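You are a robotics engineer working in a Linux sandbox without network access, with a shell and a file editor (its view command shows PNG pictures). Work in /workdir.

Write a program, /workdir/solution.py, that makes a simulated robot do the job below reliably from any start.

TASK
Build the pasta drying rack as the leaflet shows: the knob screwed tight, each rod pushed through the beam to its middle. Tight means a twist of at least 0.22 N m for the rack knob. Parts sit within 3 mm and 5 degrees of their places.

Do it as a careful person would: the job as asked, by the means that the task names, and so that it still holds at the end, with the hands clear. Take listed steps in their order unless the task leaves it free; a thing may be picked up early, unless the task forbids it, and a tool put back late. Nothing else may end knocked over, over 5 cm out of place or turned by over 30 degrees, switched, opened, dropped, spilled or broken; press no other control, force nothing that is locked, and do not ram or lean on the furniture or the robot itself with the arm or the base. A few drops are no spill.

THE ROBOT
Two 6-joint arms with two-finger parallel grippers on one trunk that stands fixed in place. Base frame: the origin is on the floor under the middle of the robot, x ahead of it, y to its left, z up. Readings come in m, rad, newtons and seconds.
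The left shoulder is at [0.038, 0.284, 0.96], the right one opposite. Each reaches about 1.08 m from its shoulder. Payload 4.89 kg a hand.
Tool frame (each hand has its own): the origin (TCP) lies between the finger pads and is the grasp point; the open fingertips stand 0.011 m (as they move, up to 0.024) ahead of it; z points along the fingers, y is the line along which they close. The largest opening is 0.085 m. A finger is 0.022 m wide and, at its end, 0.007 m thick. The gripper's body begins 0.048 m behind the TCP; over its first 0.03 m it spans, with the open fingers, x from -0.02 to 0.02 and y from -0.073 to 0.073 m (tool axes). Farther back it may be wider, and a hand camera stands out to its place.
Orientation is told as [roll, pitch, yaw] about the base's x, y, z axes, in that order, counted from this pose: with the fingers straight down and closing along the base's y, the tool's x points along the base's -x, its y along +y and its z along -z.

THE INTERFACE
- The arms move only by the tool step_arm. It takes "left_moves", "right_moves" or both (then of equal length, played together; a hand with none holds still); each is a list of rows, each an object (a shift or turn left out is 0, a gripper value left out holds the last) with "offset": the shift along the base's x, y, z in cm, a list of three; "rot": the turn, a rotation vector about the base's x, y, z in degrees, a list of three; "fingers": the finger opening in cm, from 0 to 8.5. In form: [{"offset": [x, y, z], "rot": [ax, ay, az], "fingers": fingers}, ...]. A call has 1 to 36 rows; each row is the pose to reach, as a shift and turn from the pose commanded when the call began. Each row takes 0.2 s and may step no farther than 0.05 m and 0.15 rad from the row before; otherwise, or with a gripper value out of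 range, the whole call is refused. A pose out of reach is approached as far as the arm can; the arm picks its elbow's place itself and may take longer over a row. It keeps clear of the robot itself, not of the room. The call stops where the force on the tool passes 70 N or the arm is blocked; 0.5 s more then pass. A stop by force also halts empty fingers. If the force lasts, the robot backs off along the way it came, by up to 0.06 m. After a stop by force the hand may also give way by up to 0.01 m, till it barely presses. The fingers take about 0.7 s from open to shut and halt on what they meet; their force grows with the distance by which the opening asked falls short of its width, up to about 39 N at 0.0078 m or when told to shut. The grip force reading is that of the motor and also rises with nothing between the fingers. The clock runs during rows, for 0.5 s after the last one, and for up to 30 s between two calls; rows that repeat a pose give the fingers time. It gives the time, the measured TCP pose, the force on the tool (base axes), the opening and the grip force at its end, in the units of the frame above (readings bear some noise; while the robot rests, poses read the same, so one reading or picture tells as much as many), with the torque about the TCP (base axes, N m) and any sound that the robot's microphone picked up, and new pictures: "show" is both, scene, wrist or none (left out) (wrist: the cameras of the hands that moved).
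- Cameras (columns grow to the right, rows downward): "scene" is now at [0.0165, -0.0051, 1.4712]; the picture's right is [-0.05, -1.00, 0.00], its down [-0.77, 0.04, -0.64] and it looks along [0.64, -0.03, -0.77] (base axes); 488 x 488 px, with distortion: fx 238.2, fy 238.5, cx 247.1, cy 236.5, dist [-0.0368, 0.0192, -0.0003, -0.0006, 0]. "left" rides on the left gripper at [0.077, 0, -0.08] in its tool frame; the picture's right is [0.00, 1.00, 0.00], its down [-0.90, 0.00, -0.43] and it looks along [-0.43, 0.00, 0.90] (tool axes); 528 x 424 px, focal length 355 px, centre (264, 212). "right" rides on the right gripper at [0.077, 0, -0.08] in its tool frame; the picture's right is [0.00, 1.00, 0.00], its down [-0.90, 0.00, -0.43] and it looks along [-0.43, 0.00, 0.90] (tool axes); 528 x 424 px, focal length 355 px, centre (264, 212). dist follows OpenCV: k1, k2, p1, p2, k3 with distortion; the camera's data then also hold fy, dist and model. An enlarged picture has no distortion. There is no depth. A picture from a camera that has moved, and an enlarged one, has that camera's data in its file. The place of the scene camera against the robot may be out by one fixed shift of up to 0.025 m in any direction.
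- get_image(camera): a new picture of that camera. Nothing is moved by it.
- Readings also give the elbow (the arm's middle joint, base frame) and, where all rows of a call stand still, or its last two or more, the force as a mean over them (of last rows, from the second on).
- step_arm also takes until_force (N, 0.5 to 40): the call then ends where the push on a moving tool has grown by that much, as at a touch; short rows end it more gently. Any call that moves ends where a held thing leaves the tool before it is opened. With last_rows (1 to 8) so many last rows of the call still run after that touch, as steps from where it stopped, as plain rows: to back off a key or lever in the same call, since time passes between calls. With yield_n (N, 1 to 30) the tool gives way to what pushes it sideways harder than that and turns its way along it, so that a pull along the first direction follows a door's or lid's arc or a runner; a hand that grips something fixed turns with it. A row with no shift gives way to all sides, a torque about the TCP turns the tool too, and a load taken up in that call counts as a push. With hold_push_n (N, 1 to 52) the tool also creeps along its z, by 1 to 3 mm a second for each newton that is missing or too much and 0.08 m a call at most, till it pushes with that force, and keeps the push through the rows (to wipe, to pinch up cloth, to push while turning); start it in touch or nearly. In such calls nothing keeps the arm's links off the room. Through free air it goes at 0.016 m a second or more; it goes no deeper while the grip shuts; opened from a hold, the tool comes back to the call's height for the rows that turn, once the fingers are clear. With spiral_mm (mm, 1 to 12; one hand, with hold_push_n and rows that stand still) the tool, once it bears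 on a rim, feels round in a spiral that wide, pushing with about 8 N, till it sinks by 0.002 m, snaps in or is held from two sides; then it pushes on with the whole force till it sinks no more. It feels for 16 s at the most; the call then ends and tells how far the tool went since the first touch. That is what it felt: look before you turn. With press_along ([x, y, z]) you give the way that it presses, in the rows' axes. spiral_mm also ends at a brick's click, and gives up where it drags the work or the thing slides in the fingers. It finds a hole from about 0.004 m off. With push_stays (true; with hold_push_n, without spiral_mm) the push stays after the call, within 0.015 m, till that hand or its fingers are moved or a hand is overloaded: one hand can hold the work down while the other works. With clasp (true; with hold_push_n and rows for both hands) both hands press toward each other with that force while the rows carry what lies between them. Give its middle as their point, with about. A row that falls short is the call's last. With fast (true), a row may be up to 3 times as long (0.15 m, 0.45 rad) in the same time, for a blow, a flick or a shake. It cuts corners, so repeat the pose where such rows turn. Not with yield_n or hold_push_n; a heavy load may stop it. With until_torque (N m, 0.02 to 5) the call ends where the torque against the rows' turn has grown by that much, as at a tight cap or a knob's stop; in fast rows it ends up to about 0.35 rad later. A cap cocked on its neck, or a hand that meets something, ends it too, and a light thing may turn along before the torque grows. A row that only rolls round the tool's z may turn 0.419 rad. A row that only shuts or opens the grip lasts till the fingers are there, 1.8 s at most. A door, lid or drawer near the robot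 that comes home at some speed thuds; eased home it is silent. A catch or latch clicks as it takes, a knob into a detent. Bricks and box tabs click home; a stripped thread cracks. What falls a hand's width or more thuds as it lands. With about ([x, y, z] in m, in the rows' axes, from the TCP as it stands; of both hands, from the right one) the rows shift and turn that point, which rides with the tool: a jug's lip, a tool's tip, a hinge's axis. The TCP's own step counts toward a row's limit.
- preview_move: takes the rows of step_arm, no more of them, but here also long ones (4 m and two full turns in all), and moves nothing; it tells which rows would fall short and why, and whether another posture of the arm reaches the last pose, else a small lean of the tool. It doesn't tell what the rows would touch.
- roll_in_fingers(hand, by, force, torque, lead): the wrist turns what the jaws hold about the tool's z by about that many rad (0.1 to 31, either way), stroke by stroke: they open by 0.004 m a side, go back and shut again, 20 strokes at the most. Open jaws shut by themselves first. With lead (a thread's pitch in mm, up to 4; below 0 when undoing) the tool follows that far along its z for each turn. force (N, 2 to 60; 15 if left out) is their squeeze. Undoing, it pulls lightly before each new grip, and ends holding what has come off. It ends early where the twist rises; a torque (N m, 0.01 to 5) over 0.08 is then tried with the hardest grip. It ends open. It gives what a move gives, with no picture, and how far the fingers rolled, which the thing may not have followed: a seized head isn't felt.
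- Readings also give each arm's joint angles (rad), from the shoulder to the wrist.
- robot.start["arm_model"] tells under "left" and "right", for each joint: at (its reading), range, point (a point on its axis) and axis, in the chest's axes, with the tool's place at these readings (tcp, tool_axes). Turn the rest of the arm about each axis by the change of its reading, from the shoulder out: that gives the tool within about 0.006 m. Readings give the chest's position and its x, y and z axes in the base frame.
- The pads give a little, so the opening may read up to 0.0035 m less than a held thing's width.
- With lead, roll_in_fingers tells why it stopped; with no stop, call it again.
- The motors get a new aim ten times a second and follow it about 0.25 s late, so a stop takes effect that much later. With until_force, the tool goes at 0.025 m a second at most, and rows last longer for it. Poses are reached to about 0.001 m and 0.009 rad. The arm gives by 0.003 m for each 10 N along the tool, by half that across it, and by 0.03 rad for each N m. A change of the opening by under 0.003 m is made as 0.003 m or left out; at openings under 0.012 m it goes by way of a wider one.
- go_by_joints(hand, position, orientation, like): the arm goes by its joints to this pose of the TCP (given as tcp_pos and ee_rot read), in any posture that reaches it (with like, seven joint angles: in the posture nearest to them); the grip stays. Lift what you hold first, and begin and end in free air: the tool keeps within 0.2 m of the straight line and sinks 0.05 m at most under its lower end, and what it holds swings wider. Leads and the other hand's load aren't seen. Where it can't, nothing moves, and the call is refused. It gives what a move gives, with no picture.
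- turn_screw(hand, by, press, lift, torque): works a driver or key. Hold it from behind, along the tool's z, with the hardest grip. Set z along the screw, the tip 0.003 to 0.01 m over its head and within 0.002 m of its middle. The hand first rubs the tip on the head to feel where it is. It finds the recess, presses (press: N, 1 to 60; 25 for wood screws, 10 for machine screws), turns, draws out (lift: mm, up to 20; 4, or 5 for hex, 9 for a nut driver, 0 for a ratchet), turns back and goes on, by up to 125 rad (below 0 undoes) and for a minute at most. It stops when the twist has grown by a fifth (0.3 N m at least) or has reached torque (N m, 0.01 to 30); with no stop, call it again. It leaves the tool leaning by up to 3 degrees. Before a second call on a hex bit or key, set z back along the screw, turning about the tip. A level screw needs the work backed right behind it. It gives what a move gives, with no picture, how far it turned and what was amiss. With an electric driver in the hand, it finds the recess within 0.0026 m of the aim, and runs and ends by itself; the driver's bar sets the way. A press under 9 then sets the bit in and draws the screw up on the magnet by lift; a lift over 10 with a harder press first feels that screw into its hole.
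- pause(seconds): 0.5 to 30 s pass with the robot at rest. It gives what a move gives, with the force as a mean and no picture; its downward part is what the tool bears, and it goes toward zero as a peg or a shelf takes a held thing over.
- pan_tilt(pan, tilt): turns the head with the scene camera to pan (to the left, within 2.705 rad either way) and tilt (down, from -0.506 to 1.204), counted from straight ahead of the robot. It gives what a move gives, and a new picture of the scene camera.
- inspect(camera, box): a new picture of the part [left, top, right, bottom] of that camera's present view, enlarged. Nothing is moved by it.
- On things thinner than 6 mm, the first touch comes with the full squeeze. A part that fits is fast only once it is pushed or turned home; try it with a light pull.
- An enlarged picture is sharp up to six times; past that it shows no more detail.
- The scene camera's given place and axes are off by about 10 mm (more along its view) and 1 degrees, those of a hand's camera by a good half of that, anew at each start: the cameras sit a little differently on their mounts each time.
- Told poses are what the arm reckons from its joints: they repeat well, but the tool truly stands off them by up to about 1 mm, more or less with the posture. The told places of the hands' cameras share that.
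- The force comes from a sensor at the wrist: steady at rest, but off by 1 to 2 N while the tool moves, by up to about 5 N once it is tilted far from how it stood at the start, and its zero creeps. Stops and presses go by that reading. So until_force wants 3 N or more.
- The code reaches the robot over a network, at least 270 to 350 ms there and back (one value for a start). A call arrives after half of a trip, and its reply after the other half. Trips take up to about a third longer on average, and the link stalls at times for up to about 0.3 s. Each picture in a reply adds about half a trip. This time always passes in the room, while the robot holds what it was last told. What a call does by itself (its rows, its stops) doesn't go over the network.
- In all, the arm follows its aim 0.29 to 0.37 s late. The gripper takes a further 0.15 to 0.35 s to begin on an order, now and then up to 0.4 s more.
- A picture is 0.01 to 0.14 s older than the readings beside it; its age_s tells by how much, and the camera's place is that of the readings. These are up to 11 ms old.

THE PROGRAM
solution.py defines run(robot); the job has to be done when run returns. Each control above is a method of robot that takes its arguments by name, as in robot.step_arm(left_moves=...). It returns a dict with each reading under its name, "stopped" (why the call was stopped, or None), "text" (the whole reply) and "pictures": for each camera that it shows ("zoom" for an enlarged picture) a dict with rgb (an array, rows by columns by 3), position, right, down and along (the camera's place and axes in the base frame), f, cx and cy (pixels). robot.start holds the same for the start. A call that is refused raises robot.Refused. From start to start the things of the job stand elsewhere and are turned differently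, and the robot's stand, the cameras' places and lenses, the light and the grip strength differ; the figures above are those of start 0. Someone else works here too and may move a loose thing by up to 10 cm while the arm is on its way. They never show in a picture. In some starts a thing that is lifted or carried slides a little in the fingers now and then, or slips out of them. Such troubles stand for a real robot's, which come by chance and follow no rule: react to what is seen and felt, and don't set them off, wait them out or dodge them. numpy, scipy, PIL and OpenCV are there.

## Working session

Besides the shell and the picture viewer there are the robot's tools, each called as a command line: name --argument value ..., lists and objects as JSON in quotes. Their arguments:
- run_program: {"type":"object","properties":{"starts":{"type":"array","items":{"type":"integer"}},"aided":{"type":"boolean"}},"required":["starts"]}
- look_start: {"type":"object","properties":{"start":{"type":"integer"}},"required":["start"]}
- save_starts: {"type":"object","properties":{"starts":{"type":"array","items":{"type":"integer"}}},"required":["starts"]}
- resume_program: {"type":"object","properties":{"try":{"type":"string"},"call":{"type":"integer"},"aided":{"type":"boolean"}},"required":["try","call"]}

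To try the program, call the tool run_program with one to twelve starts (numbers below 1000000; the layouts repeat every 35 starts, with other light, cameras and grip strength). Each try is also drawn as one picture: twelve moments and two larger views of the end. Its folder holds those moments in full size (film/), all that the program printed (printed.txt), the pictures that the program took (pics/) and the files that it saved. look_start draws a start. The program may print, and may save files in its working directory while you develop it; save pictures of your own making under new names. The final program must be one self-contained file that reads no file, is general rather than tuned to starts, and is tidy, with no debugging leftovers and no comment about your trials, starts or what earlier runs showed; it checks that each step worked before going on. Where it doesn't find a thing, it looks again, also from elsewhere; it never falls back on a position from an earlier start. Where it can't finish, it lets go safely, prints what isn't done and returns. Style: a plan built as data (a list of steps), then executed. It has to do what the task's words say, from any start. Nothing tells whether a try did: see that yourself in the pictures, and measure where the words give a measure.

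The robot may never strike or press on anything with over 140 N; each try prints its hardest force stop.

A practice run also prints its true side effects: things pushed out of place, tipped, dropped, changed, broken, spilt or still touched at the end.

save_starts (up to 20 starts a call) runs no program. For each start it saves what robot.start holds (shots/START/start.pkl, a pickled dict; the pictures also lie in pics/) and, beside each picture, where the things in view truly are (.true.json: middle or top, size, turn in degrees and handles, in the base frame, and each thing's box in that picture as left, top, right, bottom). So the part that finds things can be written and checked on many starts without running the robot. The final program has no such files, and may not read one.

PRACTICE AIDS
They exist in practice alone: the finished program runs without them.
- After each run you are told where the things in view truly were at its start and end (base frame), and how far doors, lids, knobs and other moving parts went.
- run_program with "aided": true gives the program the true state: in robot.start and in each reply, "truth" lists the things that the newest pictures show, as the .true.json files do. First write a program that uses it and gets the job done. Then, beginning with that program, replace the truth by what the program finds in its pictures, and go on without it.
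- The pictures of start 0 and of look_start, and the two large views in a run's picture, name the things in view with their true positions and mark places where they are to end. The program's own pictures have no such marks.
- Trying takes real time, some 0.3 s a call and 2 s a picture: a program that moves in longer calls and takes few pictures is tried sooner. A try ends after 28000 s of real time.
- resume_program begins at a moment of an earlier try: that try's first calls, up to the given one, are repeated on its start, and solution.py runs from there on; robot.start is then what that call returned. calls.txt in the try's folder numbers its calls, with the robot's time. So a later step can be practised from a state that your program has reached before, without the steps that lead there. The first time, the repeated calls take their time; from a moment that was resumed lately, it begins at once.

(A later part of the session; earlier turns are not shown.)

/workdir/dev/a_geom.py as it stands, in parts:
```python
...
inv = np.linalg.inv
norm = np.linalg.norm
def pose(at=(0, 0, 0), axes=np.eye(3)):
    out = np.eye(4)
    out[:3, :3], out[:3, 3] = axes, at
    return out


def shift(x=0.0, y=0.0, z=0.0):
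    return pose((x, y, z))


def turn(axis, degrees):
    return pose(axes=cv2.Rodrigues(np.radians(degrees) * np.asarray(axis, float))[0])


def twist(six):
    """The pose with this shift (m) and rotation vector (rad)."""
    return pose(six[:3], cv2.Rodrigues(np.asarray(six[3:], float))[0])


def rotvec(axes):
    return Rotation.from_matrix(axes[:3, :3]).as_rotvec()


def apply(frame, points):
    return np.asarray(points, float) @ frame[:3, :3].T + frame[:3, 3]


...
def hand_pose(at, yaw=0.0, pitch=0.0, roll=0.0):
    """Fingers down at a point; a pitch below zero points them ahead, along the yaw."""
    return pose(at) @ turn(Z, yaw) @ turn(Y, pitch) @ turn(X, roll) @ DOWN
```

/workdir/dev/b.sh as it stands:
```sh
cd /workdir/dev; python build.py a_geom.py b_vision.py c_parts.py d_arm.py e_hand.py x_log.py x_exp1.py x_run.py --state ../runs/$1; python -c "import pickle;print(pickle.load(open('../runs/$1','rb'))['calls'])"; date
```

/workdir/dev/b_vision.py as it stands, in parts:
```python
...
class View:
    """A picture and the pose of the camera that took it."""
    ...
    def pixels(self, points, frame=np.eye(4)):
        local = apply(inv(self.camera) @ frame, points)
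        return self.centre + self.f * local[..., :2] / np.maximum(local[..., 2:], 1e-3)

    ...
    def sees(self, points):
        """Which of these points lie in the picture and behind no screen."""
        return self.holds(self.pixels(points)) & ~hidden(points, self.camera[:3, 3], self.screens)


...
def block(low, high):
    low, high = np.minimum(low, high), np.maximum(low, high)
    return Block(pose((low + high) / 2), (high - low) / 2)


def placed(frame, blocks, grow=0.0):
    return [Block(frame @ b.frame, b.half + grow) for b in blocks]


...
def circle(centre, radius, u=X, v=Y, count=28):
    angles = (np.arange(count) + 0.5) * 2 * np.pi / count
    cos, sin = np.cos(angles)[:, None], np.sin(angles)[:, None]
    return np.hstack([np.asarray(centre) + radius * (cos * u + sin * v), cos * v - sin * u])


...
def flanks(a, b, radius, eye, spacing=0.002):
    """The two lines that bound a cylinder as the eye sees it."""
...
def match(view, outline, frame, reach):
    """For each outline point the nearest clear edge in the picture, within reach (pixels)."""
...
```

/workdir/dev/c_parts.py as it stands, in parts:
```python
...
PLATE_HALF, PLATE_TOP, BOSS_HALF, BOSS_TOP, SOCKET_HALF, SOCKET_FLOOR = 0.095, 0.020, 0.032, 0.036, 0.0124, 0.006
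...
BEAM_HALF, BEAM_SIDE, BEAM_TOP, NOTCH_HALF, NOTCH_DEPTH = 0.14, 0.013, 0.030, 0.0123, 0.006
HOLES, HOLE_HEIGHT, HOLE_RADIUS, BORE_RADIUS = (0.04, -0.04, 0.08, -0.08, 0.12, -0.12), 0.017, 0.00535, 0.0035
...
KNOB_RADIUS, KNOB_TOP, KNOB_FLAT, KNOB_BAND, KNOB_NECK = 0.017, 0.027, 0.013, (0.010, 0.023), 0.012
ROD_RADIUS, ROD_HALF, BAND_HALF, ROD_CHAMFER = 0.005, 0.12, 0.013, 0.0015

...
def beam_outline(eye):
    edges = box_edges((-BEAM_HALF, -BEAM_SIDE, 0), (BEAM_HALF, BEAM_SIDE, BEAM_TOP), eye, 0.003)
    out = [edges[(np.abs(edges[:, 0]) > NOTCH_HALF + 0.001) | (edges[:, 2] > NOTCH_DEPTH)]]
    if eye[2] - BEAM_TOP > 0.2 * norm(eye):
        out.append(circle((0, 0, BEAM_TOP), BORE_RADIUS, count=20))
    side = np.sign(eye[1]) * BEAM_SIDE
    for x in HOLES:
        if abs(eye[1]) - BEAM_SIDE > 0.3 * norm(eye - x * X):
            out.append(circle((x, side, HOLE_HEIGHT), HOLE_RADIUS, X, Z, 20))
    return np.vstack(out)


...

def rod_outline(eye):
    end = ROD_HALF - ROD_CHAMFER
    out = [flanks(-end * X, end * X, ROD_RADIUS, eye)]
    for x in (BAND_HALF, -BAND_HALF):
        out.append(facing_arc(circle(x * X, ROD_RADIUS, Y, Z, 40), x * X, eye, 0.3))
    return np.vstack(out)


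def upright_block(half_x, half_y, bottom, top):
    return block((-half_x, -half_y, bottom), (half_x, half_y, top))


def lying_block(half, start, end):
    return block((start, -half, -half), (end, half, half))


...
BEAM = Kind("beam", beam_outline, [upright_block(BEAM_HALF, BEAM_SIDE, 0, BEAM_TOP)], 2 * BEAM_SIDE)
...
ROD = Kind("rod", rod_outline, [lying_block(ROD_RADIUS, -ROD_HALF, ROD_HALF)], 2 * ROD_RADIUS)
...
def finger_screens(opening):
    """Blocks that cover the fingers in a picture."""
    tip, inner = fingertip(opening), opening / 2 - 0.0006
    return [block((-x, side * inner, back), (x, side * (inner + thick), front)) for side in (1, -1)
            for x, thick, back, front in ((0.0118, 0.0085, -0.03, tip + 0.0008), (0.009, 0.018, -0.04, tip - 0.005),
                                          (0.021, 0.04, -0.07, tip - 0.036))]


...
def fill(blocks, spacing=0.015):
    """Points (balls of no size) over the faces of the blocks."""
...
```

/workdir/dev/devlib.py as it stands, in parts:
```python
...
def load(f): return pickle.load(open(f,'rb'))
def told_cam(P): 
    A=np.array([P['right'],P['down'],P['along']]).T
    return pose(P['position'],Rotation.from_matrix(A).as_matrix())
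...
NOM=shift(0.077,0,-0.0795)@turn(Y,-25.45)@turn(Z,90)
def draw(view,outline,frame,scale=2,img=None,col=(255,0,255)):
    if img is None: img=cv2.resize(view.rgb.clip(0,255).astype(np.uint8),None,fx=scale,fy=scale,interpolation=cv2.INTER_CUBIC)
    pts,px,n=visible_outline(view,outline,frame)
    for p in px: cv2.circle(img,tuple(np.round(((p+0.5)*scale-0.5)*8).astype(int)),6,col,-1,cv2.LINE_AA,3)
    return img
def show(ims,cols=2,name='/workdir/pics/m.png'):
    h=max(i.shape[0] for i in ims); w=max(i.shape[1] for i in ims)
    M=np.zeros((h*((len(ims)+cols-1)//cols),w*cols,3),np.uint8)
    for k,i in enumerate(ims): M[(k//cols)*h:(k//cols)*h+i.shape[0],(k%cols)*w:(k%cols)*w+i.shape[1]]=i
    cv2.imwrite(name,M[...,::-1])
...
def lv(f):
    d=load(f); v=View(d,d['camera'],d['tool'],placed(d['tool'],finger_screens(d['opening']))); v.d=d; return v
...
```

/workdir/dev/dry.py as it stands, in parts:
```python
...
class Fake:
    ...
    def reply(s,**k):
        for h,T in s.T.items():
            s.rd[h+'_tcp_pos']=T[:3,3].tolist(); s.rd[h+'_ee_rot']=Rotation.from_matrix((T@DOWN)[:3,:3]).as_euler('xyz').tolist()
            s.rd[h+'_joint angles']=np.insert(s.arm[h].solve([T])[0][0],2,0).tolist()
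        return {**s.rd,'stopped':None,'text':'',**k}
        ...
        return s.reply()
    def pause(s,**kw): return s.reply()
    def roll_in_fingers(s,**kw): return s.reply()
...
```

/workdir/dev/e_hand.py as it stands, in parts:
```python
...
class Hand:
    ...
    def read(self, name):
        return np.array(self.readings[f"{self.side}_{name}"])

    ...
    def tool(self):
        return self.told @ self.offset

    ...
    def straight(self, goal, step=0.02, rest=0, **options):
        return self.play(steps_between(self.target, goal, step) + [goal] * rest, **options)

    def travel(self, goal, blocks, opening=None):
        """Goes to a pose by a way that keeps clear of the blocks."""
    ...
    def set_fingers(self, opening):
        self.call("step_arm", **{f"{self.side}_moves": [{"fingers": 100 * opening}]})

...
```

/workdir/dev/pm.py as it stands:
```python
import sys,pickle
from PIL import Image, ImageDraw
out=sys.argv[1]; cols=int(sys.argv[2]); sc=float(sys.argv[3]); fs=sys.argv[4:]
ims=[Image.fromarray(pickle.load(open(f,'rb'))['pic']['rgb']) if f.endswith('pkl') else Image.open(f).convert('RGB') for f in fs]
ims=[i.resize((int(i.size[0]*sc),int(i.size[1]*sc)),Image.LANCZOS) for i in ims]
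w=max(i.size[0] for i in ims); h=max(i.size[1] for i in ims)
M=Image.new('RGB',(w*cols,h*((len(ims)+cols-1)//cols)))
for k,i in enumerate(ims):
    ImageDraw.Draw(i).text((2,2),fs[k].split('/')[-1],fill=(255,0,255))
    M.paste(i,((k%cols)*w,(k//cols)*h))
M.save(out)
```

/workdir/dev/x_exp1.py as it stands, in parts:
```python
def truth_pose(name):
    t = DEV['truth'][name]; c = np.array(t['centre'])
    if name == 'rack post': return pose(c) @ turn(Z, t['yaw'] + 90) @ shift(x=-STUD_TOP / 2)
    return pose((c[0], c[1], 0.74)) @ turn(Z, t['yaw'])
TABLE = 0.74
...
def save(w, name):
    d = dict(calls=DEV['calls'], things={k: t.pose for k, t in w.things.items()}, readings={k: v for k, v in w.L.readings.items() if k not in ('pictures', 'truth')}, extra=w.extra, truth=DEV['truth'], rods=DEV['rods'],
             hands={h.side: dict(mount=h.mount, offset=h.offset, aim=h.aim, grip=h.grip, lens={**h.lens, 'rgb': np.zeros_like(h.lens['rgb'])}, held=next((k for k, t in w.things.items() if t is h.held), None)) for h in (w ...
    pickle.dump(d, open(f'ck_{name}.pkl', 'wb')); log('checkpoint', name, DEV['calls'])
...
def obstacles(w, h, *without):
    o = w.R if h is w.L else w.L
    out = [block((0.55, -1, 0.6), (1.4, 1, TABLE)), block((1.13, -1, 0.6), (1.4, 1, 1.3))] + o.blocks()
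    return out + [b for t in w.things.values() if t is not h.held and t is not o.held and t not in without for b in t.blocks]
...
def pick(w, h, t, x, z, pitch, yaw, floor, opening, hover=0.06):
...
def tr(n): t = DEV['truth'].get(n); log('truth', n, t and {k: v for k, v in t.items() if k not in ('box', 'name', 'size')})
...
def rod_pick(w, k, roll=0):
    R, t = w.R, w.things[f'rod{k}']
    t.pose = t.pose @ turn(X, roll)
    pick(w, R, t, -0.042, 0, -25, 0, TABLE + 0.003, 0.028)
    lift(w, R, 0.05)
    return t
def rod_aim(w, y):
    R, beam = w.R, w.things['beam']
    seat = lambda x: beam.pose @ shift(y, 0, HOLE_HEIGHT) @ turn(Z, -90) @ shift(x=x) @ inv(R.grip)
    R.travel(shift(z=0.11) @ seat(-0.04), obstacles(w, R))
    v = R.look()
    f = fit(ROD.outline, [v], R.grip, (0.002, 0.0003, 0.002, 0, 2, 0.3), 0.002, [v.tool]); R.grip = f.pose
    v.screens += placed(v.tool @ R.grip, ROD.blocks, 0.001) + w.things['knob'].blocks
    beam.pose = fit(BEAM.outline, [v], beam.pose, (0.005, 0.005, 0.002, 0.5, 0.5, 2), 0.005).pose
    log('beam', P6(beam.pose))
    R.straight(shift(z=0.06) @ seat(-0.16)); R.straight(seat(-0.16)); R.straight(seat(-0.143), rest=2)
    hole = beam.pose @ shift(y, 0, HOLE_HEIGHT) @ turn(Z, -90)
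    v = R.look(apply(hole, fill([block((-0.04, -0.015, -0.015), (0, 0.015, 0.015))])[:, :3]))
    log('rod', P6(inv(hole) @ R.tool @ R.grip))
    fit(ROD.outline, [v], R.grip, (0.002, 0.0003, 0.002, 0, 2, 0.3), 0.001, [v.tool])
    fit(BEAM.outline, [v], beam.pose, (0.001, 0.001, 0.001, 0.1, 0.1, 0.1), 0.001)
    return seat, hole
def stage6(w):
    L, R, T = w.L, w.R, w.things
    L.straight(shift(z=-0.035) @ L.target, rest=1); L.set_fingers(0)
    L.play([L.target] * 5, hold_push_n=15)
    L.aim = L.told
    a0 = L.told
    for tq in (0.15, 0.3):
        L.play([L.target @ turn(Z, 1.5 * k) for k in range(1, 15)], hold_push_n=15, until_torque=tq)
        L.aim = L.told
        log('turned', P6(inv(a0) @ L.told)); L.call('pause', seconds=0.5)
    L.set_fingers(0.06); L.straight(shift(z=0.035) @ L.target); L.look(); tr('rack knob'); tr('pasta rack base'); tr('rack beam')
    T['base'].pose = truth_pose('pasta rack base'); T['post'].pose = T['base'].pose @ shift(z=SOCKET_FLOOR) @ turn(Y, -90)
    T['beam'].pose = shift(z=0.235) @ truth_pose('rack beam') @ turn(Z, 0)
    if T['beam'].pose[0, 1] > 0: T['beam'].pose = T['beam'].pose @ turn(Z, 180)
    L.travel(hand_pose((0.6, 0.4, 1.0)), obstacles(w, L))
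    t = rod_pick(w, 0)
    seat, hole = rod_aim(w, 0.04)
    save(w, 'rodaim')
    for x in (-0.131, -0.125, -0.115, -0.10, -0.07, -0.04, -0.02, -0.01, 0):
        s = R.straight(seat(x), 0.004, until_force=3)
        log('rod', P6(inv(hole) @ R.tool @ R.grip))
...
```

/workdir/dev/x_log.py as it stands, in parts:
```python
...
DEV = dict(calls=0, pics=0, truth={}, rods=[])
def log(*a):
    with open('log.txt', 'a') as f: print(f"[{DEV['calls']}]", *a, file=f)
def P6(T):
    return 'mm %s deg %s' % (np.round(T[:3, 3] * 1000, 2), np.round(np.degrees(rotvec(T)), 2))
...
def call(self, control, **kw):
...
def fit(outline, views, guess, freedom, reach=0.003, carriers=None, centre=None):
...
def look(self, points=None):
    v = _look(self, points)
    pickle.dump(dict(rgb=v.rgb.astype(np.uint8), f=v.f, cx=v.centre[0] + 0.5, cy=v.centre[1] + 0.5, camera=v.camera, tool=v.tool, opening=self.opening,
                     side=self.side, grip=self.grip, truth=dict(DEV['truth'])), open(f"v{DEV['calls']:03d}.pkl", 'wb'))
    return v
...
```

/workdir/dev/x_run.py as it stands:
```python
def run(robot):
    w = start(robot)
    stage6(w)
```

View /workdir/pics/m.png

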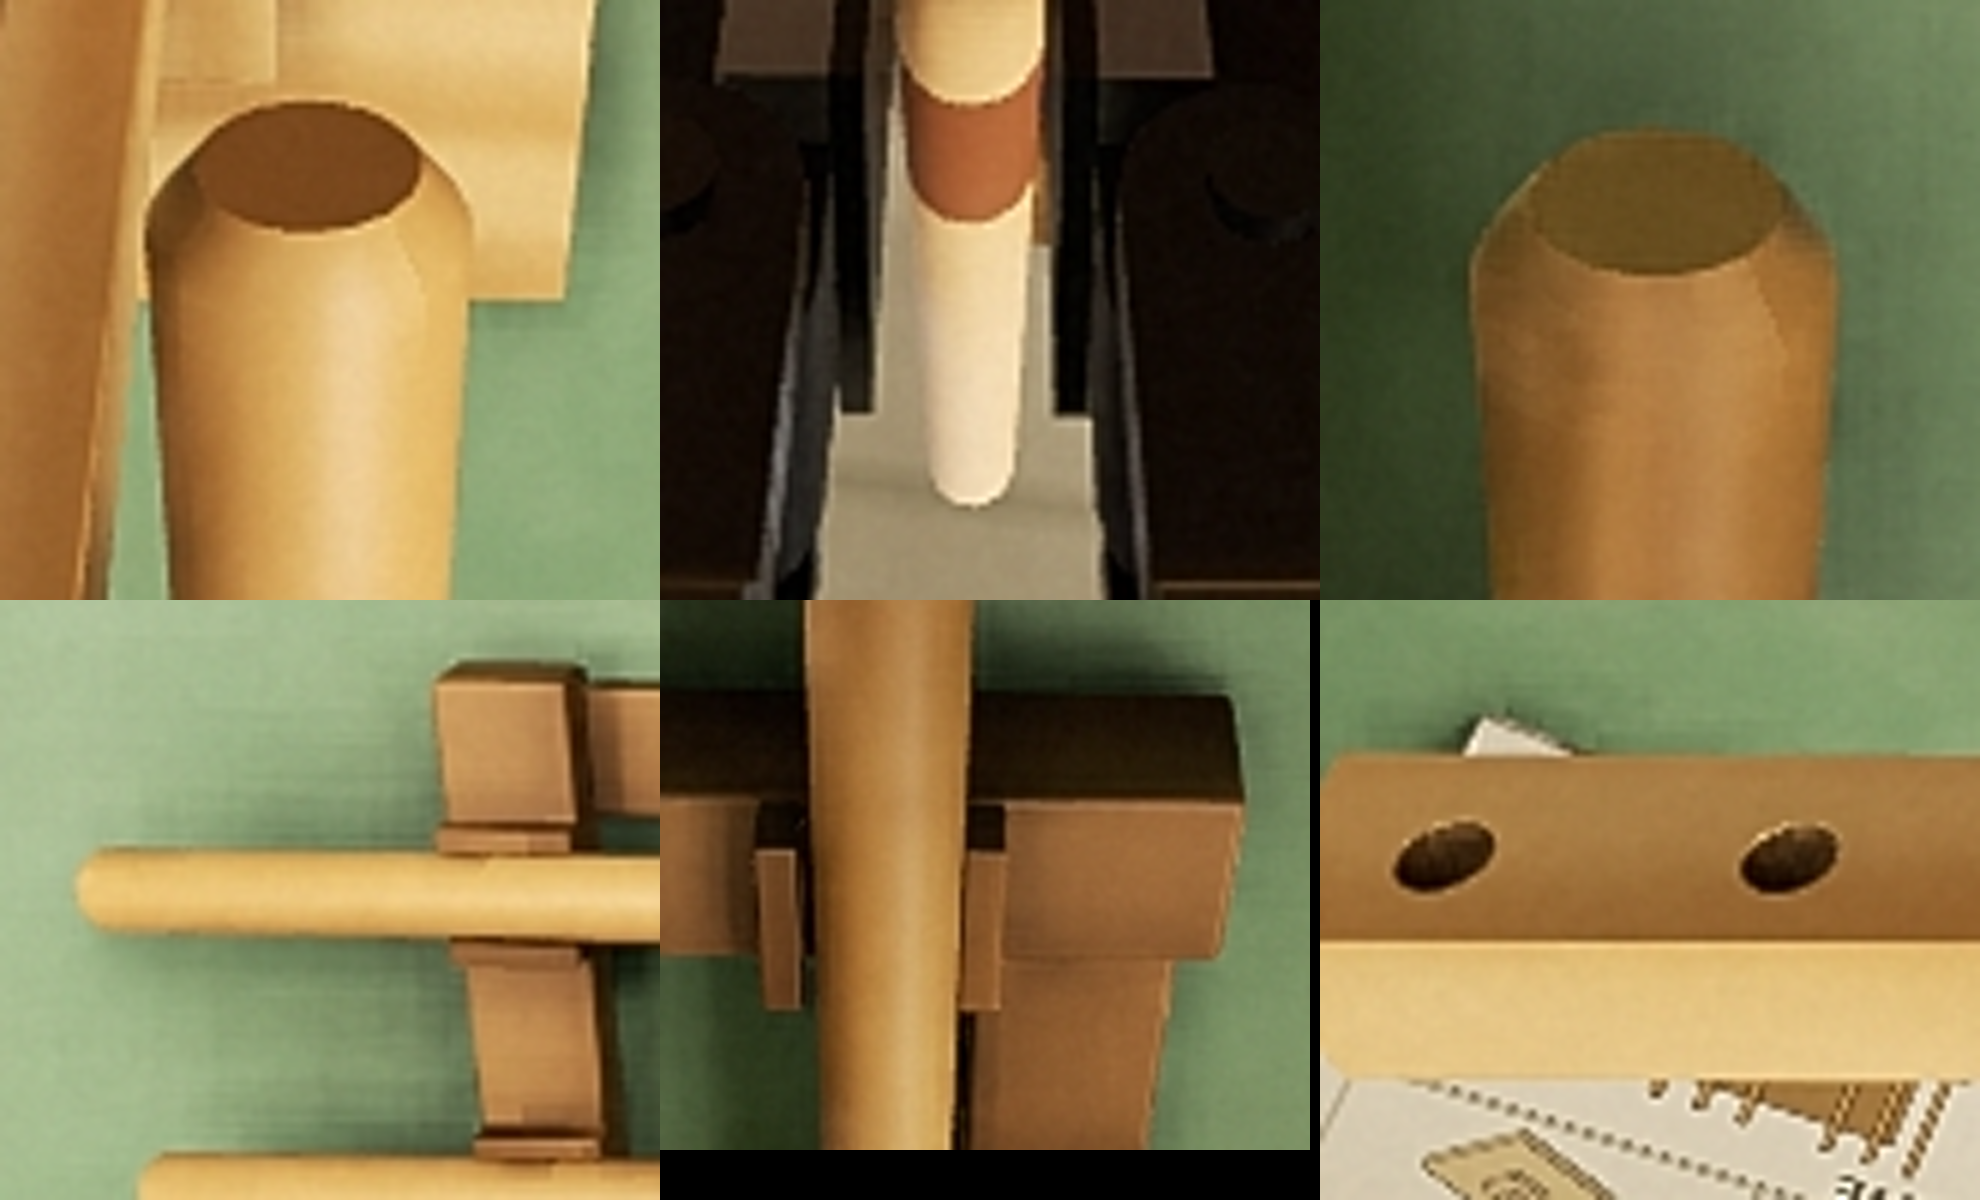

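```bash
cd /workdir/dev; cat >> devlib.py <<'E'
from scipy.optimize import least_squares
def fit_dims(make,p0,psig,groups,reaches=(6,4,2.5,1.5)):
    """groups: (views, pose, freedom(mm,deg)); make(p)-> outline with a fixed number of points for a given eye"""
    p0=np.array(p0,float); n=len(p0)
    sig=np.r_[psig,np.concatenate([np.maximum(np.array(g[2])*[1e-3,1e-3,1e-3,.01745,.01745,.01745],1e-7) for g in groups])]
    x0=np.r_[p0,np.zeros(6*len(groups))]; x=x0.copy()
    for reach in reaches:
        ms=[]
        for gi,(views,F,_) in enumerate(groups):
            Fx=F@twist(x[n+6*gi:n+6*gi+6])
            for v in views:
                eye=apply(inv(Fx),v.camera[:3,3]); E,sel=make(x[:n],eye)
                sel=sel&v.sees(apply(Fx,E[:,:3]))
                m=match(v,lambda e:E[sel],Fx,reach*max(1,v.f/700)); assert len(m.points)==sel.sum()
                ms.append((gi,v,eye,sel,m))
        def r(x):
            out=[]
            for gi,v,eye,sel,m in ms:
                E=make(x[:n],eye)[0][sel]
                out.append(m.weights*np.sum((v.pixels(E[:,:3],groups[gi][1]@twist(x[n+6*gi:n+6*gi+6]))-m.targets)*m.normals,1))
            return np.concatenate(out+[(x-x0)/sig])
        s=least_squares(r,x,x_scale=sig,loss='soft_l1',f_scale=0.4,max_nfev=10); x=s.x
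    print('median',np.median(abs(s.fun[:-len(x)])),'params mm',x[:n]*1000)
    for gi in range(len(groups)): print('  group',gi,x[n+6*gi:n+6*gi+3]*1000,np.degrees(x[n+6*gi+3:n+6*gi+6]))
    return x[:n],[g[1]@twist(x[n+6*gi:n+6*gi+6]) for gi,g in enumerate(groups)]
def ln(a,b,N):
    a=np.array(a,float);b=np.array(b,float); t=np.linspace(0,1,N)[:,None]; return np.hstack([a+t*(b-a),np.tile((b-a)/norm(b-a),(N,1))])
def fl(a,b,r,eye,N):
    E=flanks(a,b,r,eye,1.0); return np.vstack([ln(E[0,:3],E[1,:3],N),ln(E[2,:3],E[3,:3],N)])
E
cat > t_rod.py <<'E'
from devlib import *
def make(p,eye):
    r,half,band,cham,rend=p
    out=[fl(-0.112*X,0.112*X,r,eye,60)]; sel=[np.ones(120,bool)]
    for s in(1,-1):
        c=circle(s*band*X,r,Y,Z,40); o=c[:,:3]-s*band*X; si=eye-c[:,:3]; si/=norm(si,axis=1)[:,None]
        up=np.sum(o*si,1)/r/np.sqrt(1-si[:,0]**2)
        out.append(c); sel.append(up>0.4)
        c=circle(s*half*X,rend,Y,Z,40); si=eye-c[:,:3]; si/=norm(si,axis=1)[:,None]
        nrm=o/r*cham+s*X*(r-rend); nrm/=norm(nrm,axis=1)[:,None]; cone=np.sum(nrm*si,1)
        out.append(c); sel.append((s*si[:,0]>0.05)|(cone>0.05))
        c=circle(s*(half-cham)*X,r,Y,Z,40); out.append(c); sel.append((cone<0)&(up>0.3))
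    return np.vstack(out),np.concatenate(sel)
ck=load('../runs/013_start0/ck_rodaim.pkl')
vs={k:lv(f'../runs/013_start0/v{k}.pkl') for k in(145,149,153,157)}
for k in (149,153,157): vs[k].screens=placed(vs[k].tool,[block((-0.0118,s*0.0049,-0.02),(0.0118,s*0.02,0.025)) for s in(1,-1)])
R0=pose((0.84145,-0.35256,0.75682))@turn(Z,64.63)
G=vs[149].d['grip']
inh=[]
for k in(153,157):
    v=vs[k]; v.screens=placed(inv(v.tool),v.screens); v.camera=inv(v.tool)@v.camera; inh.append(v)
groups=[([vs[145]],R0,(3,3,1,0,.3,1)),([vs[149]],vs[149].tool@G,(3,1,2,0,1,1)),(inh,G,(3,1,2,0,2,1))]
M=load('mounts.pkl')[0,'right','cam']; M=ck['hands']['right']['mount']
for f in('p022_right','p024_right'):
    d=load(f'../runs/005_start0/{f}.pkl'); T=told_cam(d['pic'])@inv(NOM); v=View(d['pic'],T@M,T,placed(T,finger_screens(0.085)))
    for k in (0,1,2): groups.append(([v],R0@shift(y=-0.04*k),(3,3,1,0,.3,1)))
p,Fs=fit_dims(make,[.005,.12,.013,.003,.0035],[2e-4,1e-3,1e-3,1e-3,1e-3],groups)
def ol(eye): E,s=make(p,eye); return E[s]
show([draw(v,ol,F,1.5) for v,F in((vs[145],Fs[0]),(vs[149],Fs[1]),(inh[0],Fs[2]),(inh[1],Fs[2]))])
E
python t_rod.py
```

```text
median 0.16298751563187236 params mm [  4.9684 120.2235  12.9556   2.4395   3.3595]
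  group 0 [ 0.3386  0.0112 -0.1667] [ 0.      0.2539 -0.0116]
  group 1 [ 0.2718  0.0086 -0.1491] [-0.      0.4023 -0.0012]
  group 2 [ 0.2493  0.0242 -0.0613] [-0.      0.3767  0.0261]
  group 3 [0.1009 0.4174 0.0771] [-0.      0.0468  0.0178]
  group 4 [0.014  0.249  0.1578] [-0.     -0.0153  0.0414]
  group 5 [ 0.1785  0.0048 -0.0486] [ 0.      0.1257 -0.0429]
  group 6 [-0.2747  0.2779  0.0799] [ 0.      0.1204 -0.054 ]
  group 7 [-0.1817 -0.0297 -0.2439] [ 0.      0.1063 -0.0291]
  group 8 [-0.3157 -0.0807  0.1115] [ 0.      0.1832 -0.0079]
```

View /workdir/pics/m.png

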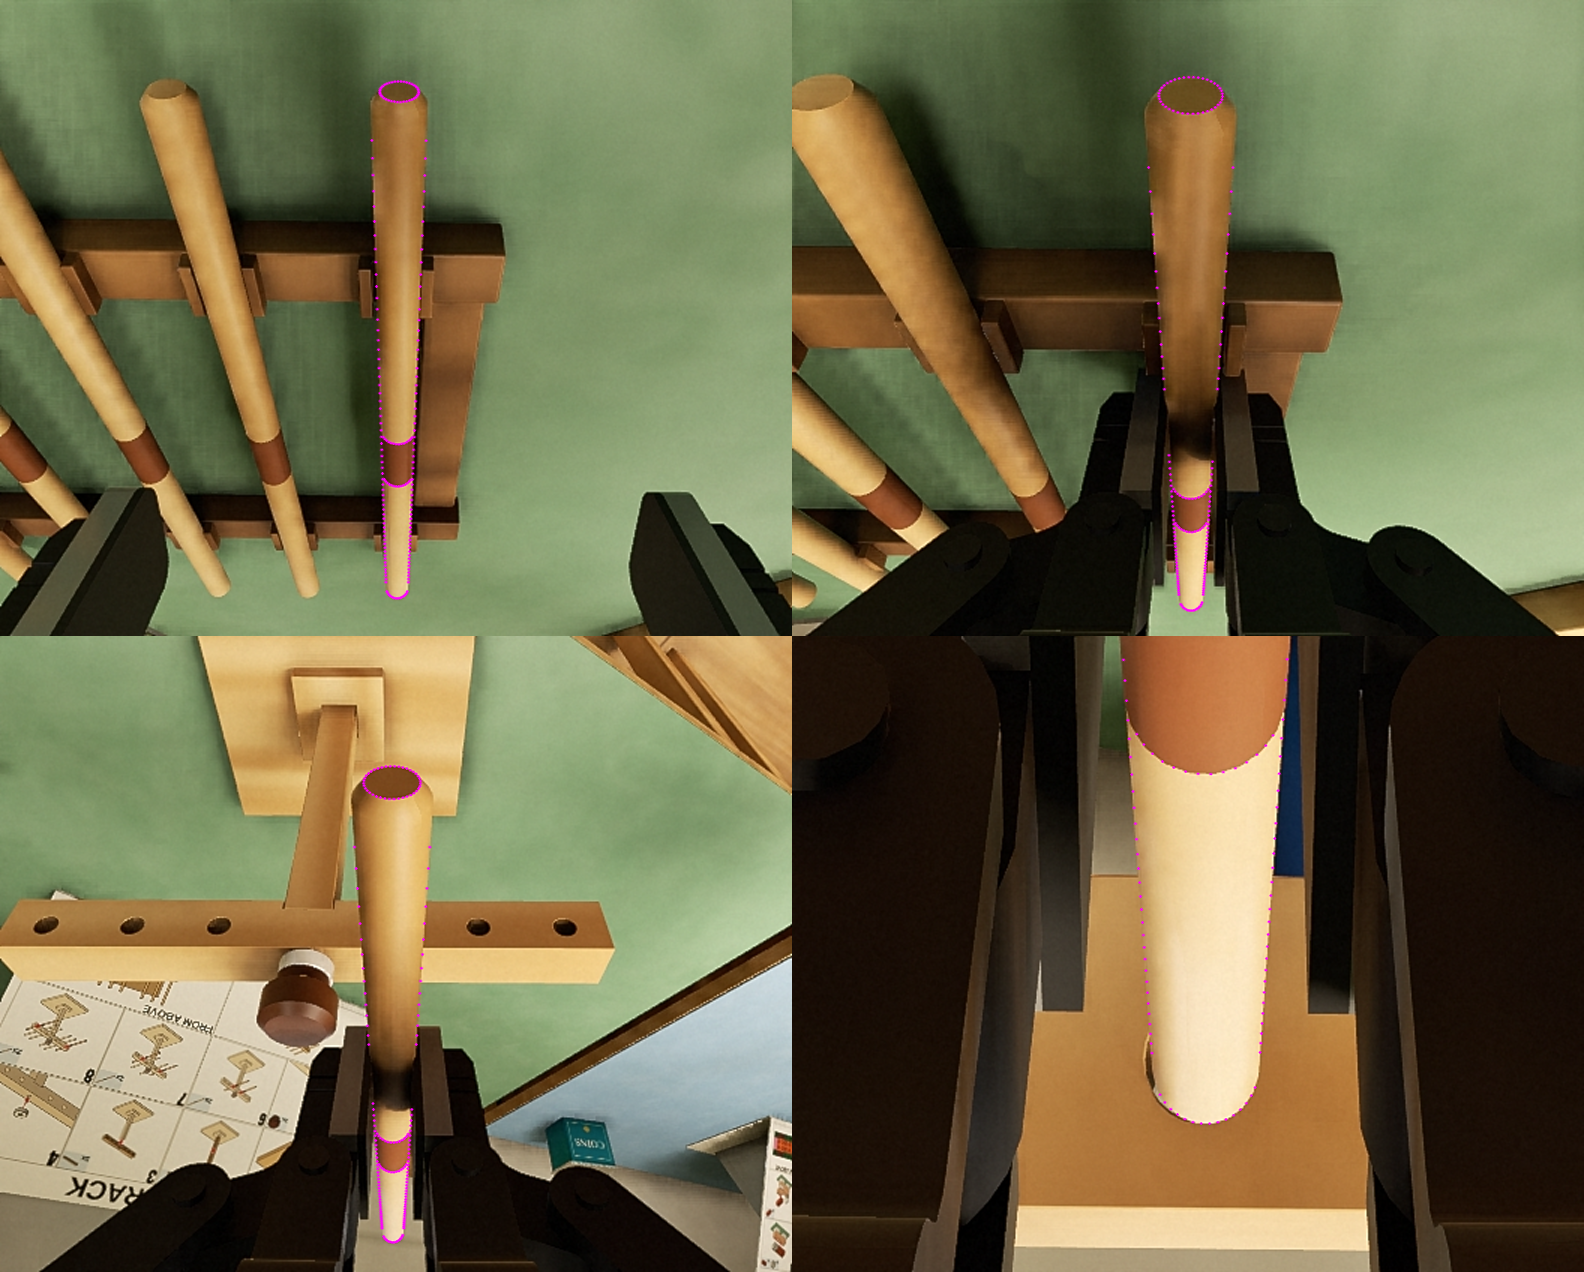

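```bash
cd /workdir/dev; python - <<'E'
s=open('c_parts.py').read()
s=s.replace("ROD_RADIUS, ROD_HALF, BAND_HALF, ROD_CHAMFER = 0.005, 0.12, 0.013, 0.0015","ROD_RADIUS, ROD_HALF, BAND_HALF, ROD_CHAMFER, ROD_FLAT = 0.005, 0.1201, 0.013, 0.0025, 0.0034")
a=s.index('def rod_outline'); b=s.index('def upright_block')
s=s[:a]+'''def rod_outline(eye):
    end = ROD_HALF - ROD_CHAMFER
    out = [flanks(-end * X, end * X, ROD_RADIUS, eye, 0.004)]
    ring = circle((0, 0, 0), 1, Y, Z, 40)[:, :3]
    upper = ring @ eye - ROD_RADIUS > 0.4 * norm(eye[1:])
    for side in (1, -1):
        band, rim, flat = (circle(side * x * X, radius, Y, Z, 40)
                           for x, radius in ((BAND_HALF, ROD_RADIUS), (end, ROD_RADIUS), (ROD_HALF, ROD_FLAT)))
        sight = eye - flat[:, :3]
        chamfer = np.sum((ring * ROD_CHAMFER + side * (ROD_RADIUS - ROD_FLAT) * X) * sight, 1) > 0
        out += [band[upper], rim[upper & ~chamfer], flat[chamfer | (side * sight[:, 0] > 0.1 * norm(sight[0]))]]
    return np.vstack(out)


'''+s[b:]
s=s.replace("        if abs(eye[1]) - BEAM_SIDE > 0.3 * norm(eye - x * X):\n            out.append(circle((x, side, HOLE_HEIGHT), HOLE_RADIUS, X, Z, 20))","        if abs(eye[1]) - BEAM_SIDE > 0.3 * norm(eye - x * X):\n            out.append(circle((x, side, HOLE_HEIGHT), HOLE_RADIUS, X, Z, 28))")
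open('c_parts.py','w').write(s)
s=open('x_exp1.py').read()
s=s.replace("pick(w, R, t, -0.042, 0, -25, 0, TABLE + 0.003, 0.028)","pick(w, R, t, -0.042, 0, -25, 0, TABLE + 0.0078, 0.028)")
s+='''
def rod_aim(w, y):
    R, beam = w.R, w.things['beam']
    hole = lambda: beam.pose @ shift(y, 0, HOLE_HEIGHT) @ turn(Z, -90)
    seat = lambda x, z=0: hole() @ shift(x, 0, z) @ inv(R.grip)
    R.travel(seat(-0.04, 0.11), obstacles(w, R))
    v = R.look()
    f = fit(ROD.outline, [v], R.grip, (0.002, 0.0003, 0.002, 0, 2, 0.3), 0.002, [v.tool]); R.grip = f.pose
    sc = list(v.screens); v.screens += placed(v.tool @ R.grip, ROD.blocks, 0.001) + w.things['knob'].blocks
    beam.pose = fit(BEAM.outline, [v], beam.pose, (0.005, 0.005, 0.002, 0.5, 0.5, 2), 0.005).pose
    v.screens = sc
    log('beam', P6(beam.pose))
    R.straight(seat(-0.16, 0.06)); R.straight(seat(-0.16, -0.009)); R.straight(seat(-0.143, -0.009), rest=2)
    u = R.look(apply(hole(), fill([block((-0.04, -0.015, -0.015), (0, 0.015, 0.015))])[:, :3]))
    R.grip = fit(ROD.outline, [v, u], R.grip, (0.001, 0.0003, 0.001, 0, 1, 0.3), 0.001, [v.tool, u.tool]).pose
    u.screens += placed(u.tool @ R.grip, ROD.blocks, 0.0005)
    beam.pose = fit(BEAM.outline, [u], beam.pose, (0.002, 0, 0.002, 0, 0, 0), 0.002).pose
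    R.straight(seat(-0.143)); R.straight(seat(-0.136), rest=2)
    log('tip', P6(inv(hole()) @ R.tool @ R.grip @ shift(x=ROD_HALF)))
    return seat, hole()
def stage7(w):
    L, R, T = w.L, w.R, w.things
    T['base'].pose = truth_pose('pasta rack base'); T['post'].pose = T['base'].pose @ shift(z=SOCKET_FLOOR) @ turn(Y, -90)
    T['beam'].pose = shift(z=0.235) @ truth_pose('rack beam')
    L.travel(hand_pose((0.6, 0.4, 1.0)), obstacles(w, L))
    t = rod_pick(w, 0)
    seat, hole = rod_aim(w, 0.04)
    save(w, 'rodaim')
    for x in (-0.131, -0.127, -0.123, -0.115, -0.10, -0.07, -0.04, -0.02, -0.01, 0):
        s = R.straight(seat(x), 0.004, until_force=3)
        R.call('pause', seconds=0.5)
        log('tip', P6(inv(hole) @ R.tool @ R.grip @ shift(x=ROD_HALF)), R.read('mean force'))
        if x in (-0.127, -0.115, -0.07) or s or x == 0:
            R.look(); tr('pasta rack base'); tr('rack beam')
        if s or norm(np.array(DEV['truth']['rack beam']['centre'][:2]) - T['beam'].pose[:2, 3]) > 0.006: break
'''
open('x_exp1.py','w').write(s)
s=open('dry.py').read()
s=s.replace("def pause(s,**kw): return s.reply()","def pause(s,**kw): return s.reply(**{'left_mean force':[0,0,0],'right_mean force':[0,0,0]})")
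open('dry.py','w').write(s)
E
sed -i 's/stage6/stage7/' x_run.py; sh b.sh 012_start0/ck_tight.pkl; python dry.py
```

```text
132
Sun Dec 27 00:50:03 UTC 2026
dry run done 173
```

resume_program --try "012_start0" --call 132 --aided true

```text
start 0: the program ran to its end; ended at 477 s after 41 calls; force stops 0; side effects: pr rod1 is still touched; picture: runs/014_start0/film.png
truly, at the start (base frame, m): pasta rack base middle [0.76, -0.092, 0.758], turned -21.0 degrees; rack post middle [0.839, 0.074, 0.752], turned -92.0 degrees; rack beam middle [0.704, 0.268, 0.755], turned 105.0 degrees; spacer ring middle [0.847, 0.205, 0.744], turned -158.0 degrees; drying rod middle [0.841, -0.351, 0.757], turned -25.0 degrees; drying rod middle [0.878, -0.368, 0.757], turned -25.0 degrees; drying rod middle [0.914, -0.385, 0.757], turned -25.0 degrees; drying rod middle [0.95, -0.402, 0.757], turned -25.0 degrees; drying rod middle [0.986, -0.419, 0.757], turned -25.0 degrees; drying rod middle [1.022, -0.436, 0.757], turned -25.0 degrees; rack knob middle [0.796, 0.165, 0.753], turned -165.0 degrees
truly, at the end (base frame, m): pasta rack base middle [0.741, -0.019, 0.758], turned -61.0 degrees; rack post middle [0.741, -0.019, 0.884], turned -150.0 degrees; rack beam middle [0.741, -0.018, 0.99], turned 121.0 degrees; spacer ring middle [0.741, -0.018, 1.009], turned -167.0 degrees; drying rod middle [0.72, 0.015, 0.992], turned -58.0 degrees; drying rod middle [0.877, -0.368, 0.757], turned -25.0 degrees; drying rod middle [0.913, -0.385, 0.757], turned -25.0 degrees; drying rod middle [0.95, -0.402, 0.757], turned -25.0 degrees; drying rod middle [0.986, -0.419, 0.757], turned -25.0 degrees; drying rod middle [1.022, -0.436, 0.757], turned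 -25.0 degrees; rack knob middle [0.741, -0.019, 1.027], turned 165.0 degrees
```

```bash
cd /workdir; cat runs/014_start0/log.txt | cut -c1-200 | grep -v pause; python dev/pm.py pics/m.png 3 0.66 $(ls runs/014_start0/f*.jpg | sort | tail -3) $(ls runs/014_start0/pics/*.png | tail -3)
```

```text
[133]     step_arm {'left_moves': 21} t 412.7 at [0.5991 0.399  0.9999] F [-0.2 -0.5  0. ] M [ 0.06 -0.02  0.  ] o 0.0605 0.0 
[134]     step_arm {'right_moves': 14} t 416.6 at [ 0.8093 -0.4191  0.8277] F [-0.4 -1.1  0.4] M [ 0.13 -0.05  0.01] o 0.0851 0.2 
[135]   fit f135_001_rod support 0.98 198 moved mm [-0.79 -1.27 -0.44] deg [ 0.    0.08 -0.4 ]
[135] located rod mm [ 841.82 -352.25  756.56] deg [-0.05  0.07 64.6 ]
[136]     step_arm {'right_moves': 2} t 419.4 at [ 0.8137 -0.41    0.8053] F [-0.4 -1.2  0.5] M [ 0.16 -0.05  0.01] o 0.028 0.0 
[137]     step_arm {'right_moves': 4, 'until_force': 6} t 422.1 at [ 0.8201 -0.3969  0.7738] F [-0.3 -1.3  0.8] M [ 0.14 -0.01  0.03] o 0.028 0.0 
[137] grasp miss mm [-0.16  0.25 -0.66] deg [-0.14  0.08  0.36] None
[138]     step_arm {'right_moves': 1} t 423.8 at [ 0.82   -0.397   0.7738] F [-0.4 -1.3  0.8] M [ 0.14 -0.02  0.03] o 0.0101 39.0 
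[138] closed miss mm [-0.03  0.3  -0.72] deg [-0.14  0.08  0.36]
[138] grip mm [-38.08   0.    36.62] deg [  -0.   -155.08   -0.  ]
[139]   fit f139_002_rod support 0.98 178 moved mm [0.11 0.1  0.4 ] deg [-0.    0.15  0.15]
[139] in hand rod mm [-38.35   0.1   36.31] deg [  -0.2  -154.93    0.04]
[140]     step_arm {'right_moves': 5} t 426.3 at [ 0.8205 -0.397   0.8238] F [-0.8 -1.1  0.2] M [ 0.14 -0.08 -0.01] o 0.0101 38.6 
[141]     step_arm {'right_moves': 26} t 432.7 at [ 0.6755 -0.0244  1.1739] F [-0.3 -2.   0.2] M [0.26 0.02 0.1 ] o 0.0101 38.9 
[142]     step_arm {'right_moves': 4} t 434.5 at [ 0.6435 -0.0292  1.1194] F [-0.3 -1.1  0.3] M [0.14 0.01 0.04] o 0.0101 38.3 
[143]   fit f143_003_rod support 0.94 178 moved mm [0.24 0.06 0.31] deg [0.   0.11 0.06]
[143]   fit f143_004_beam support 0.99 383 moved mm [-1.78  1.09  0.08] deg [-0.14  0.13 -0.14]
[143] beam mm [740.99 -20.09 975.08] deg [ -0.23  -0.07 120.86]
[144]     step_arm {'right_moves': 7} t 437.4 at [ 0.5403 -0.0932  1.068 ] F [-0.2 -1.5  0.6] M [0.2  0.02 0.07] o 0.0101 38.6 
[145]     step_arm {'right_moves': 4} t 439.2 at [ 0.54   -0.0935  1.0001] F [-0.5 -1.3  0.5] M [ 0.16 -0.02  0.07] o 0.0101 39.0 
[146]     step_arm {'right_moves': 3} t 440.7 at [ 0.5544 -0.0846  0.9995] F [-0.7 -1.2  0.1] M [ 0.16 -0.07  0.04] o 0.0101 38.9 
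[147]   fit f147_005_rod support 0.95 263 moved mm [-0.2  -0.05  0.17] deg [ 0.    0.06 -0.03]
[147]   fit f147_006_beam support 1.00 29 moved mm [0.03 0.   0.03] deg [-0.  0. -0.]
[148]     step_arm {'right_moves': 1} t 442.4 at [ 0.5542 -0.0847  1.0083] F [-0.6 -1.2 -0.2] M [ 0.17 -0.06  0.04] o 0.0101 39.0 
[149]     step_arm {'right_moves': 3} t 443.9 at [ 0.5606 -0.0808  1.0082] F [-0.3 -1.5  0.1] M [ 0.2  -0.02  0.08] o 0.0101 38.7 
[149] tip mm [-16.    -0.64  -0.09] deg [-0.15  0.13 -0.22]
[149] checkpoint rodaim 149
[150]     step_arm {'right_moves': 2, 'until_force': 3} t 445.3 at [ 0.5646 -0.0779  1.0085] F [-0.5 -1.6  0.4] M [ 0.2  -0.02  0.05] o 0.0101 38.8 
[151] tip mm [-11.07  -0.21   0.1 ] deg [-0.15  0.13 -0.22] [-0.43 -1.56  0.39]
[152]     step_arm {'right_moves': 2, 'until_force': 3} t 448.0 at [ 0.568  -0.0761  1.0083] F [-0.7 -1.6  0.2] M [ 0.22 -0.04  0.08] o 0.0101 38.7 
[153] tip mm [-7.28 -0.49  0.19] deg [-0.15  0.13 -0.22] [-0.55 -1.58  0.06]
[154] truth pasta rack base {'centre': [0.741, -0.019, 0.758], 'yaw': -61.0, 'tilt': 0, 'foot_top_z': [0.74, 0.776]}
[154] truth rack beam {'centre': [0.741, -0.019, 0.99], 'yaw': 121.0, 'tilt': 0, 'foot_top_z': [0.975, 1.005]}
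[155]     step_arm {'right_moves': 2, 'until_force': 3} t 451.2 at [ 0.5716 -0.0739  1.0086] F [-0.3 -1.5 -0.3] M [ 0.21 -0.04  0.06] o 0.0101 38.5 
[156] tip mm [-2.8  -0.73 -0.26] deg [-0.11  0.13 -0.18] [-0.44 -1.68  0.25]
[157]     step_arm {'right_moves': 3, 'until_force': 3} t 454.0 at [ 0.5787 -0.0698  1.0089] F [-0.5 -1.6  0.1] M [ 0.22 -0.05  0.1 ] o 0.0101 38.9 
[158] tip mm [ 5.11 -0.56  0.02] deg [-0.11  0.13 -0.18] [-0.47 -1.6   0.21]
[159] truth pasta rack base {'centre': [0.741, -0.019, 0.758], 'yaw': -61.0, 'tilt': 0, 'foot_top_z': [0.74, 0.776]}
[159] truth rack beam {'centre': [0.741, -0.018, 0.99], 'yaw': 121.0, 'tilt': 0, 'foot_top_z': [0.975, 1.005]}
[160]     step_arm {'right_moves': 4, 'until_force': 3} t 457.6 at [ 0.5913 -0.0624  1.0086] F [-0.6 -1.5  0.5] M [ 0.19 -0.03  0.06] o 0.0101 38.6 
[161] tip mm [19.58 -0.52 -0.13] deg [-0.12  0.16 -0.19] [-0.6  -1.49  0.35]
[162]     step_arm {'right_moves': 8, 'until_force': 3} t 461.6 at [ 0.6174 -0.0463  1.0086] F [-0.4 -1.6  0.2] M [ 0.21 -0.03  0.06] o 0.0101 38.9 
[163] tip mm [50.24 -0.09 -0.01] deg [-0.12  0.16 -0.19] [-0.47 -1.63  0.22]
[164] truth pasta rack base {'centre': [0.741, -0.019, 0.758], 'yaw': -61.0, 'tilt': 0, 'foot_top_z': [0.74, 0.776]}
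[164] truth rack beam {'centre': [0.741, -0.018, 0.99], 'yaw': 121.0, 'tilt': 0, 'foot_top_z': [0.975, 1.005]}
[165]     step_arm {'right_moves': 8, 'until_force': 3} t 466.1 at [ 0.6432 -0.0309  1.0089] F [-0.4 -1.6  0.3] M [ 0.22 -0.01  0.07] o 0.0101 39.0 
[166] tip mm [80.31 -0.17  0.24] deg [-0.11  0.13 -0.2 ] [-0.37 -1.5   0.42]
[167]     step_arm {'right_moves': 6, 'until_force': 3} t 469.6 at [ 0.66   -0.0215  1.0086] F [-0.3 -1.5  0.1] M [0.2  0.   0.07] o 0.0101 38.9 
[168] tip mm [99.47 -0.66 -0.21] deg [-0.11  0.13 -0.2 ] [-0.39 -1.36  0.29]
[169]     step_arm {'right_moves': 3, 'until_force': 3} t 472.5 at [ 0.6687 -0.0156  1.0088] F [-0.4 -1.5  0.5] M [ 0.19 -0.01  0.07] o 0.0101 38.9 
[170] tip mm [110.05  -0.11   0.06] deg [-0.11  0.13 -0.2 ] [-0.31 -1.4   0.58]
[171]     step_arm {'right_moves': 3, 'until_force': 3} t 475.4 at [ 0.6774 -0.0114  1.0091] F [-0.4 -2.   0.1] M [ 0.26 -0.02  0.08] o 0.0101 39.1 
[172] tip mm [119.67  -0.97   0.14] deg [-0.11  0.13 -0.2 ] [-0.43 -1.75  0.11]
[173] truth pasta rack base {'centre': [0.741, -0.019, 0.758], 'yaw': -61.0, 'tilt': 0, 'foot_top_z': [0.74, 0.776]}
[173] truth rack beam {'centre': [0.741, -0.018, 0.99], 'yaw': 121.0, 'tilt': 0, 'foot_top_z': [0.975, 1.005]}
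```

View /workdir/pics/m.png

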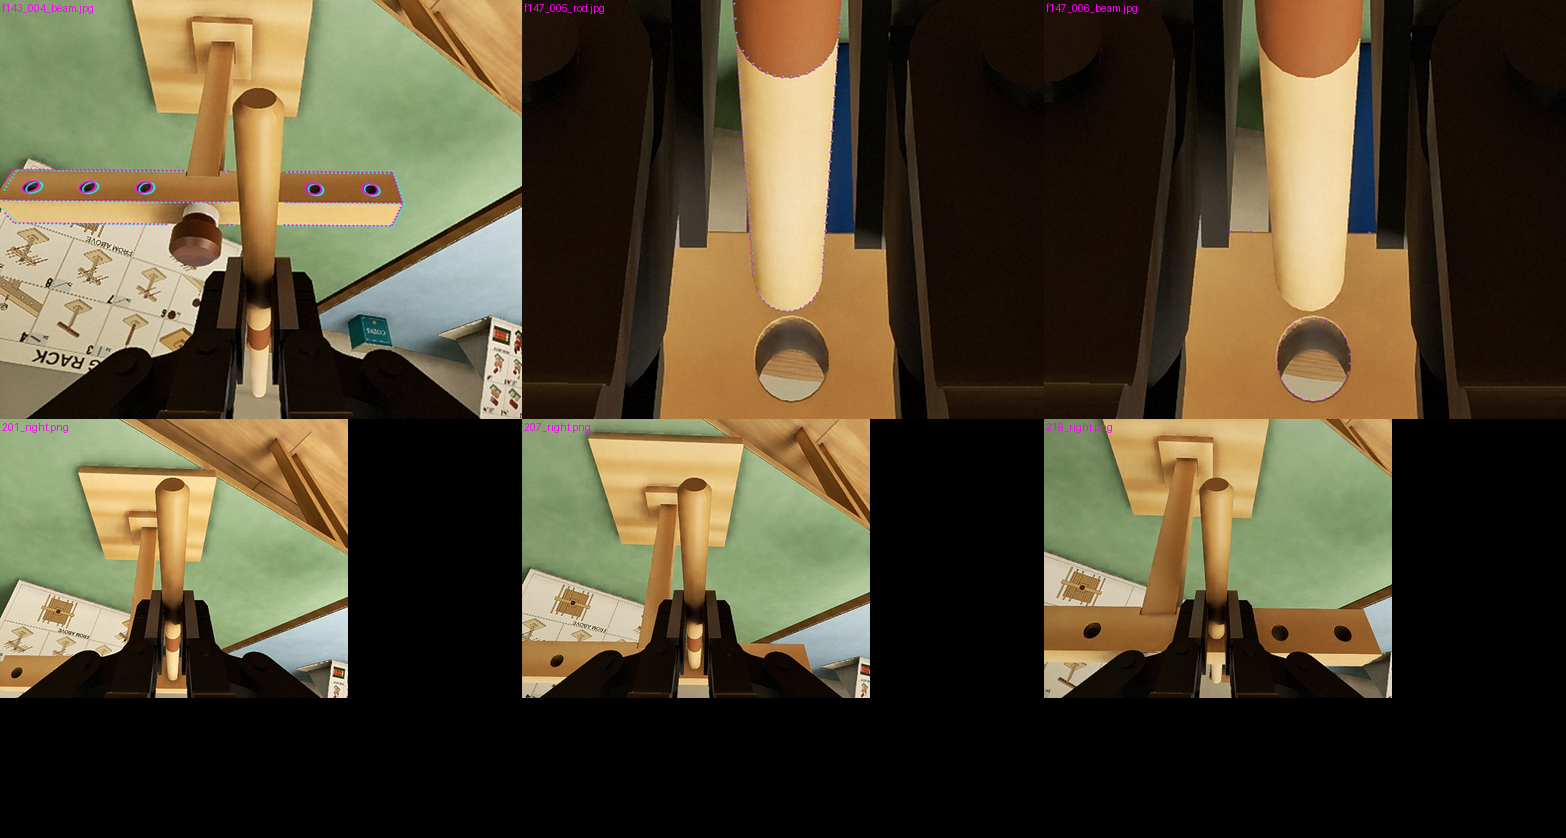

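```bash
cd /workdir/dev; cat >> x_exp1.py <<'E'
def stage8(w):
    L, R, T = w.L, w.R, w.things
    L.straight(shift(z=-0.035) @ L.target, rest=1); L.set_fingers(0)
    a0 = L.told
    def go(deg, push):
        L.call('step_arm', left_moves=[{'rot': [0, 0, -deg]}] * 3, hold_push_n=push)
        log('angle %.1f' % np.degrees(rotvec(inv(a0) @ L.told))[2], 'Mz', L.read('torque')[2], 'F', L.read('wrist_force'))
        return L.read('torque')[2]
    for d in [0] + [-1.5] * 6 + [-4] * 5 + [-7] * 3: go(d, 15)
    for k in range(45):
        m = go(6 if k < 4 else 2, 15)
        if abs(m) > 0.36: break
    for k in range(5): go(1.5, 1)
    L.aim = L.told; L.set_fingers(0.06); L.look(); tr('rack knob'); tr('pasta rack base'); tr('rack beam')
E
sed -i 's/stage7/stage8/' x_run.py; sh b.sh 012_start0/ck_tight.pkl
```

```text
132
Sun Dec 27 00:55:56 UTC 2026
```

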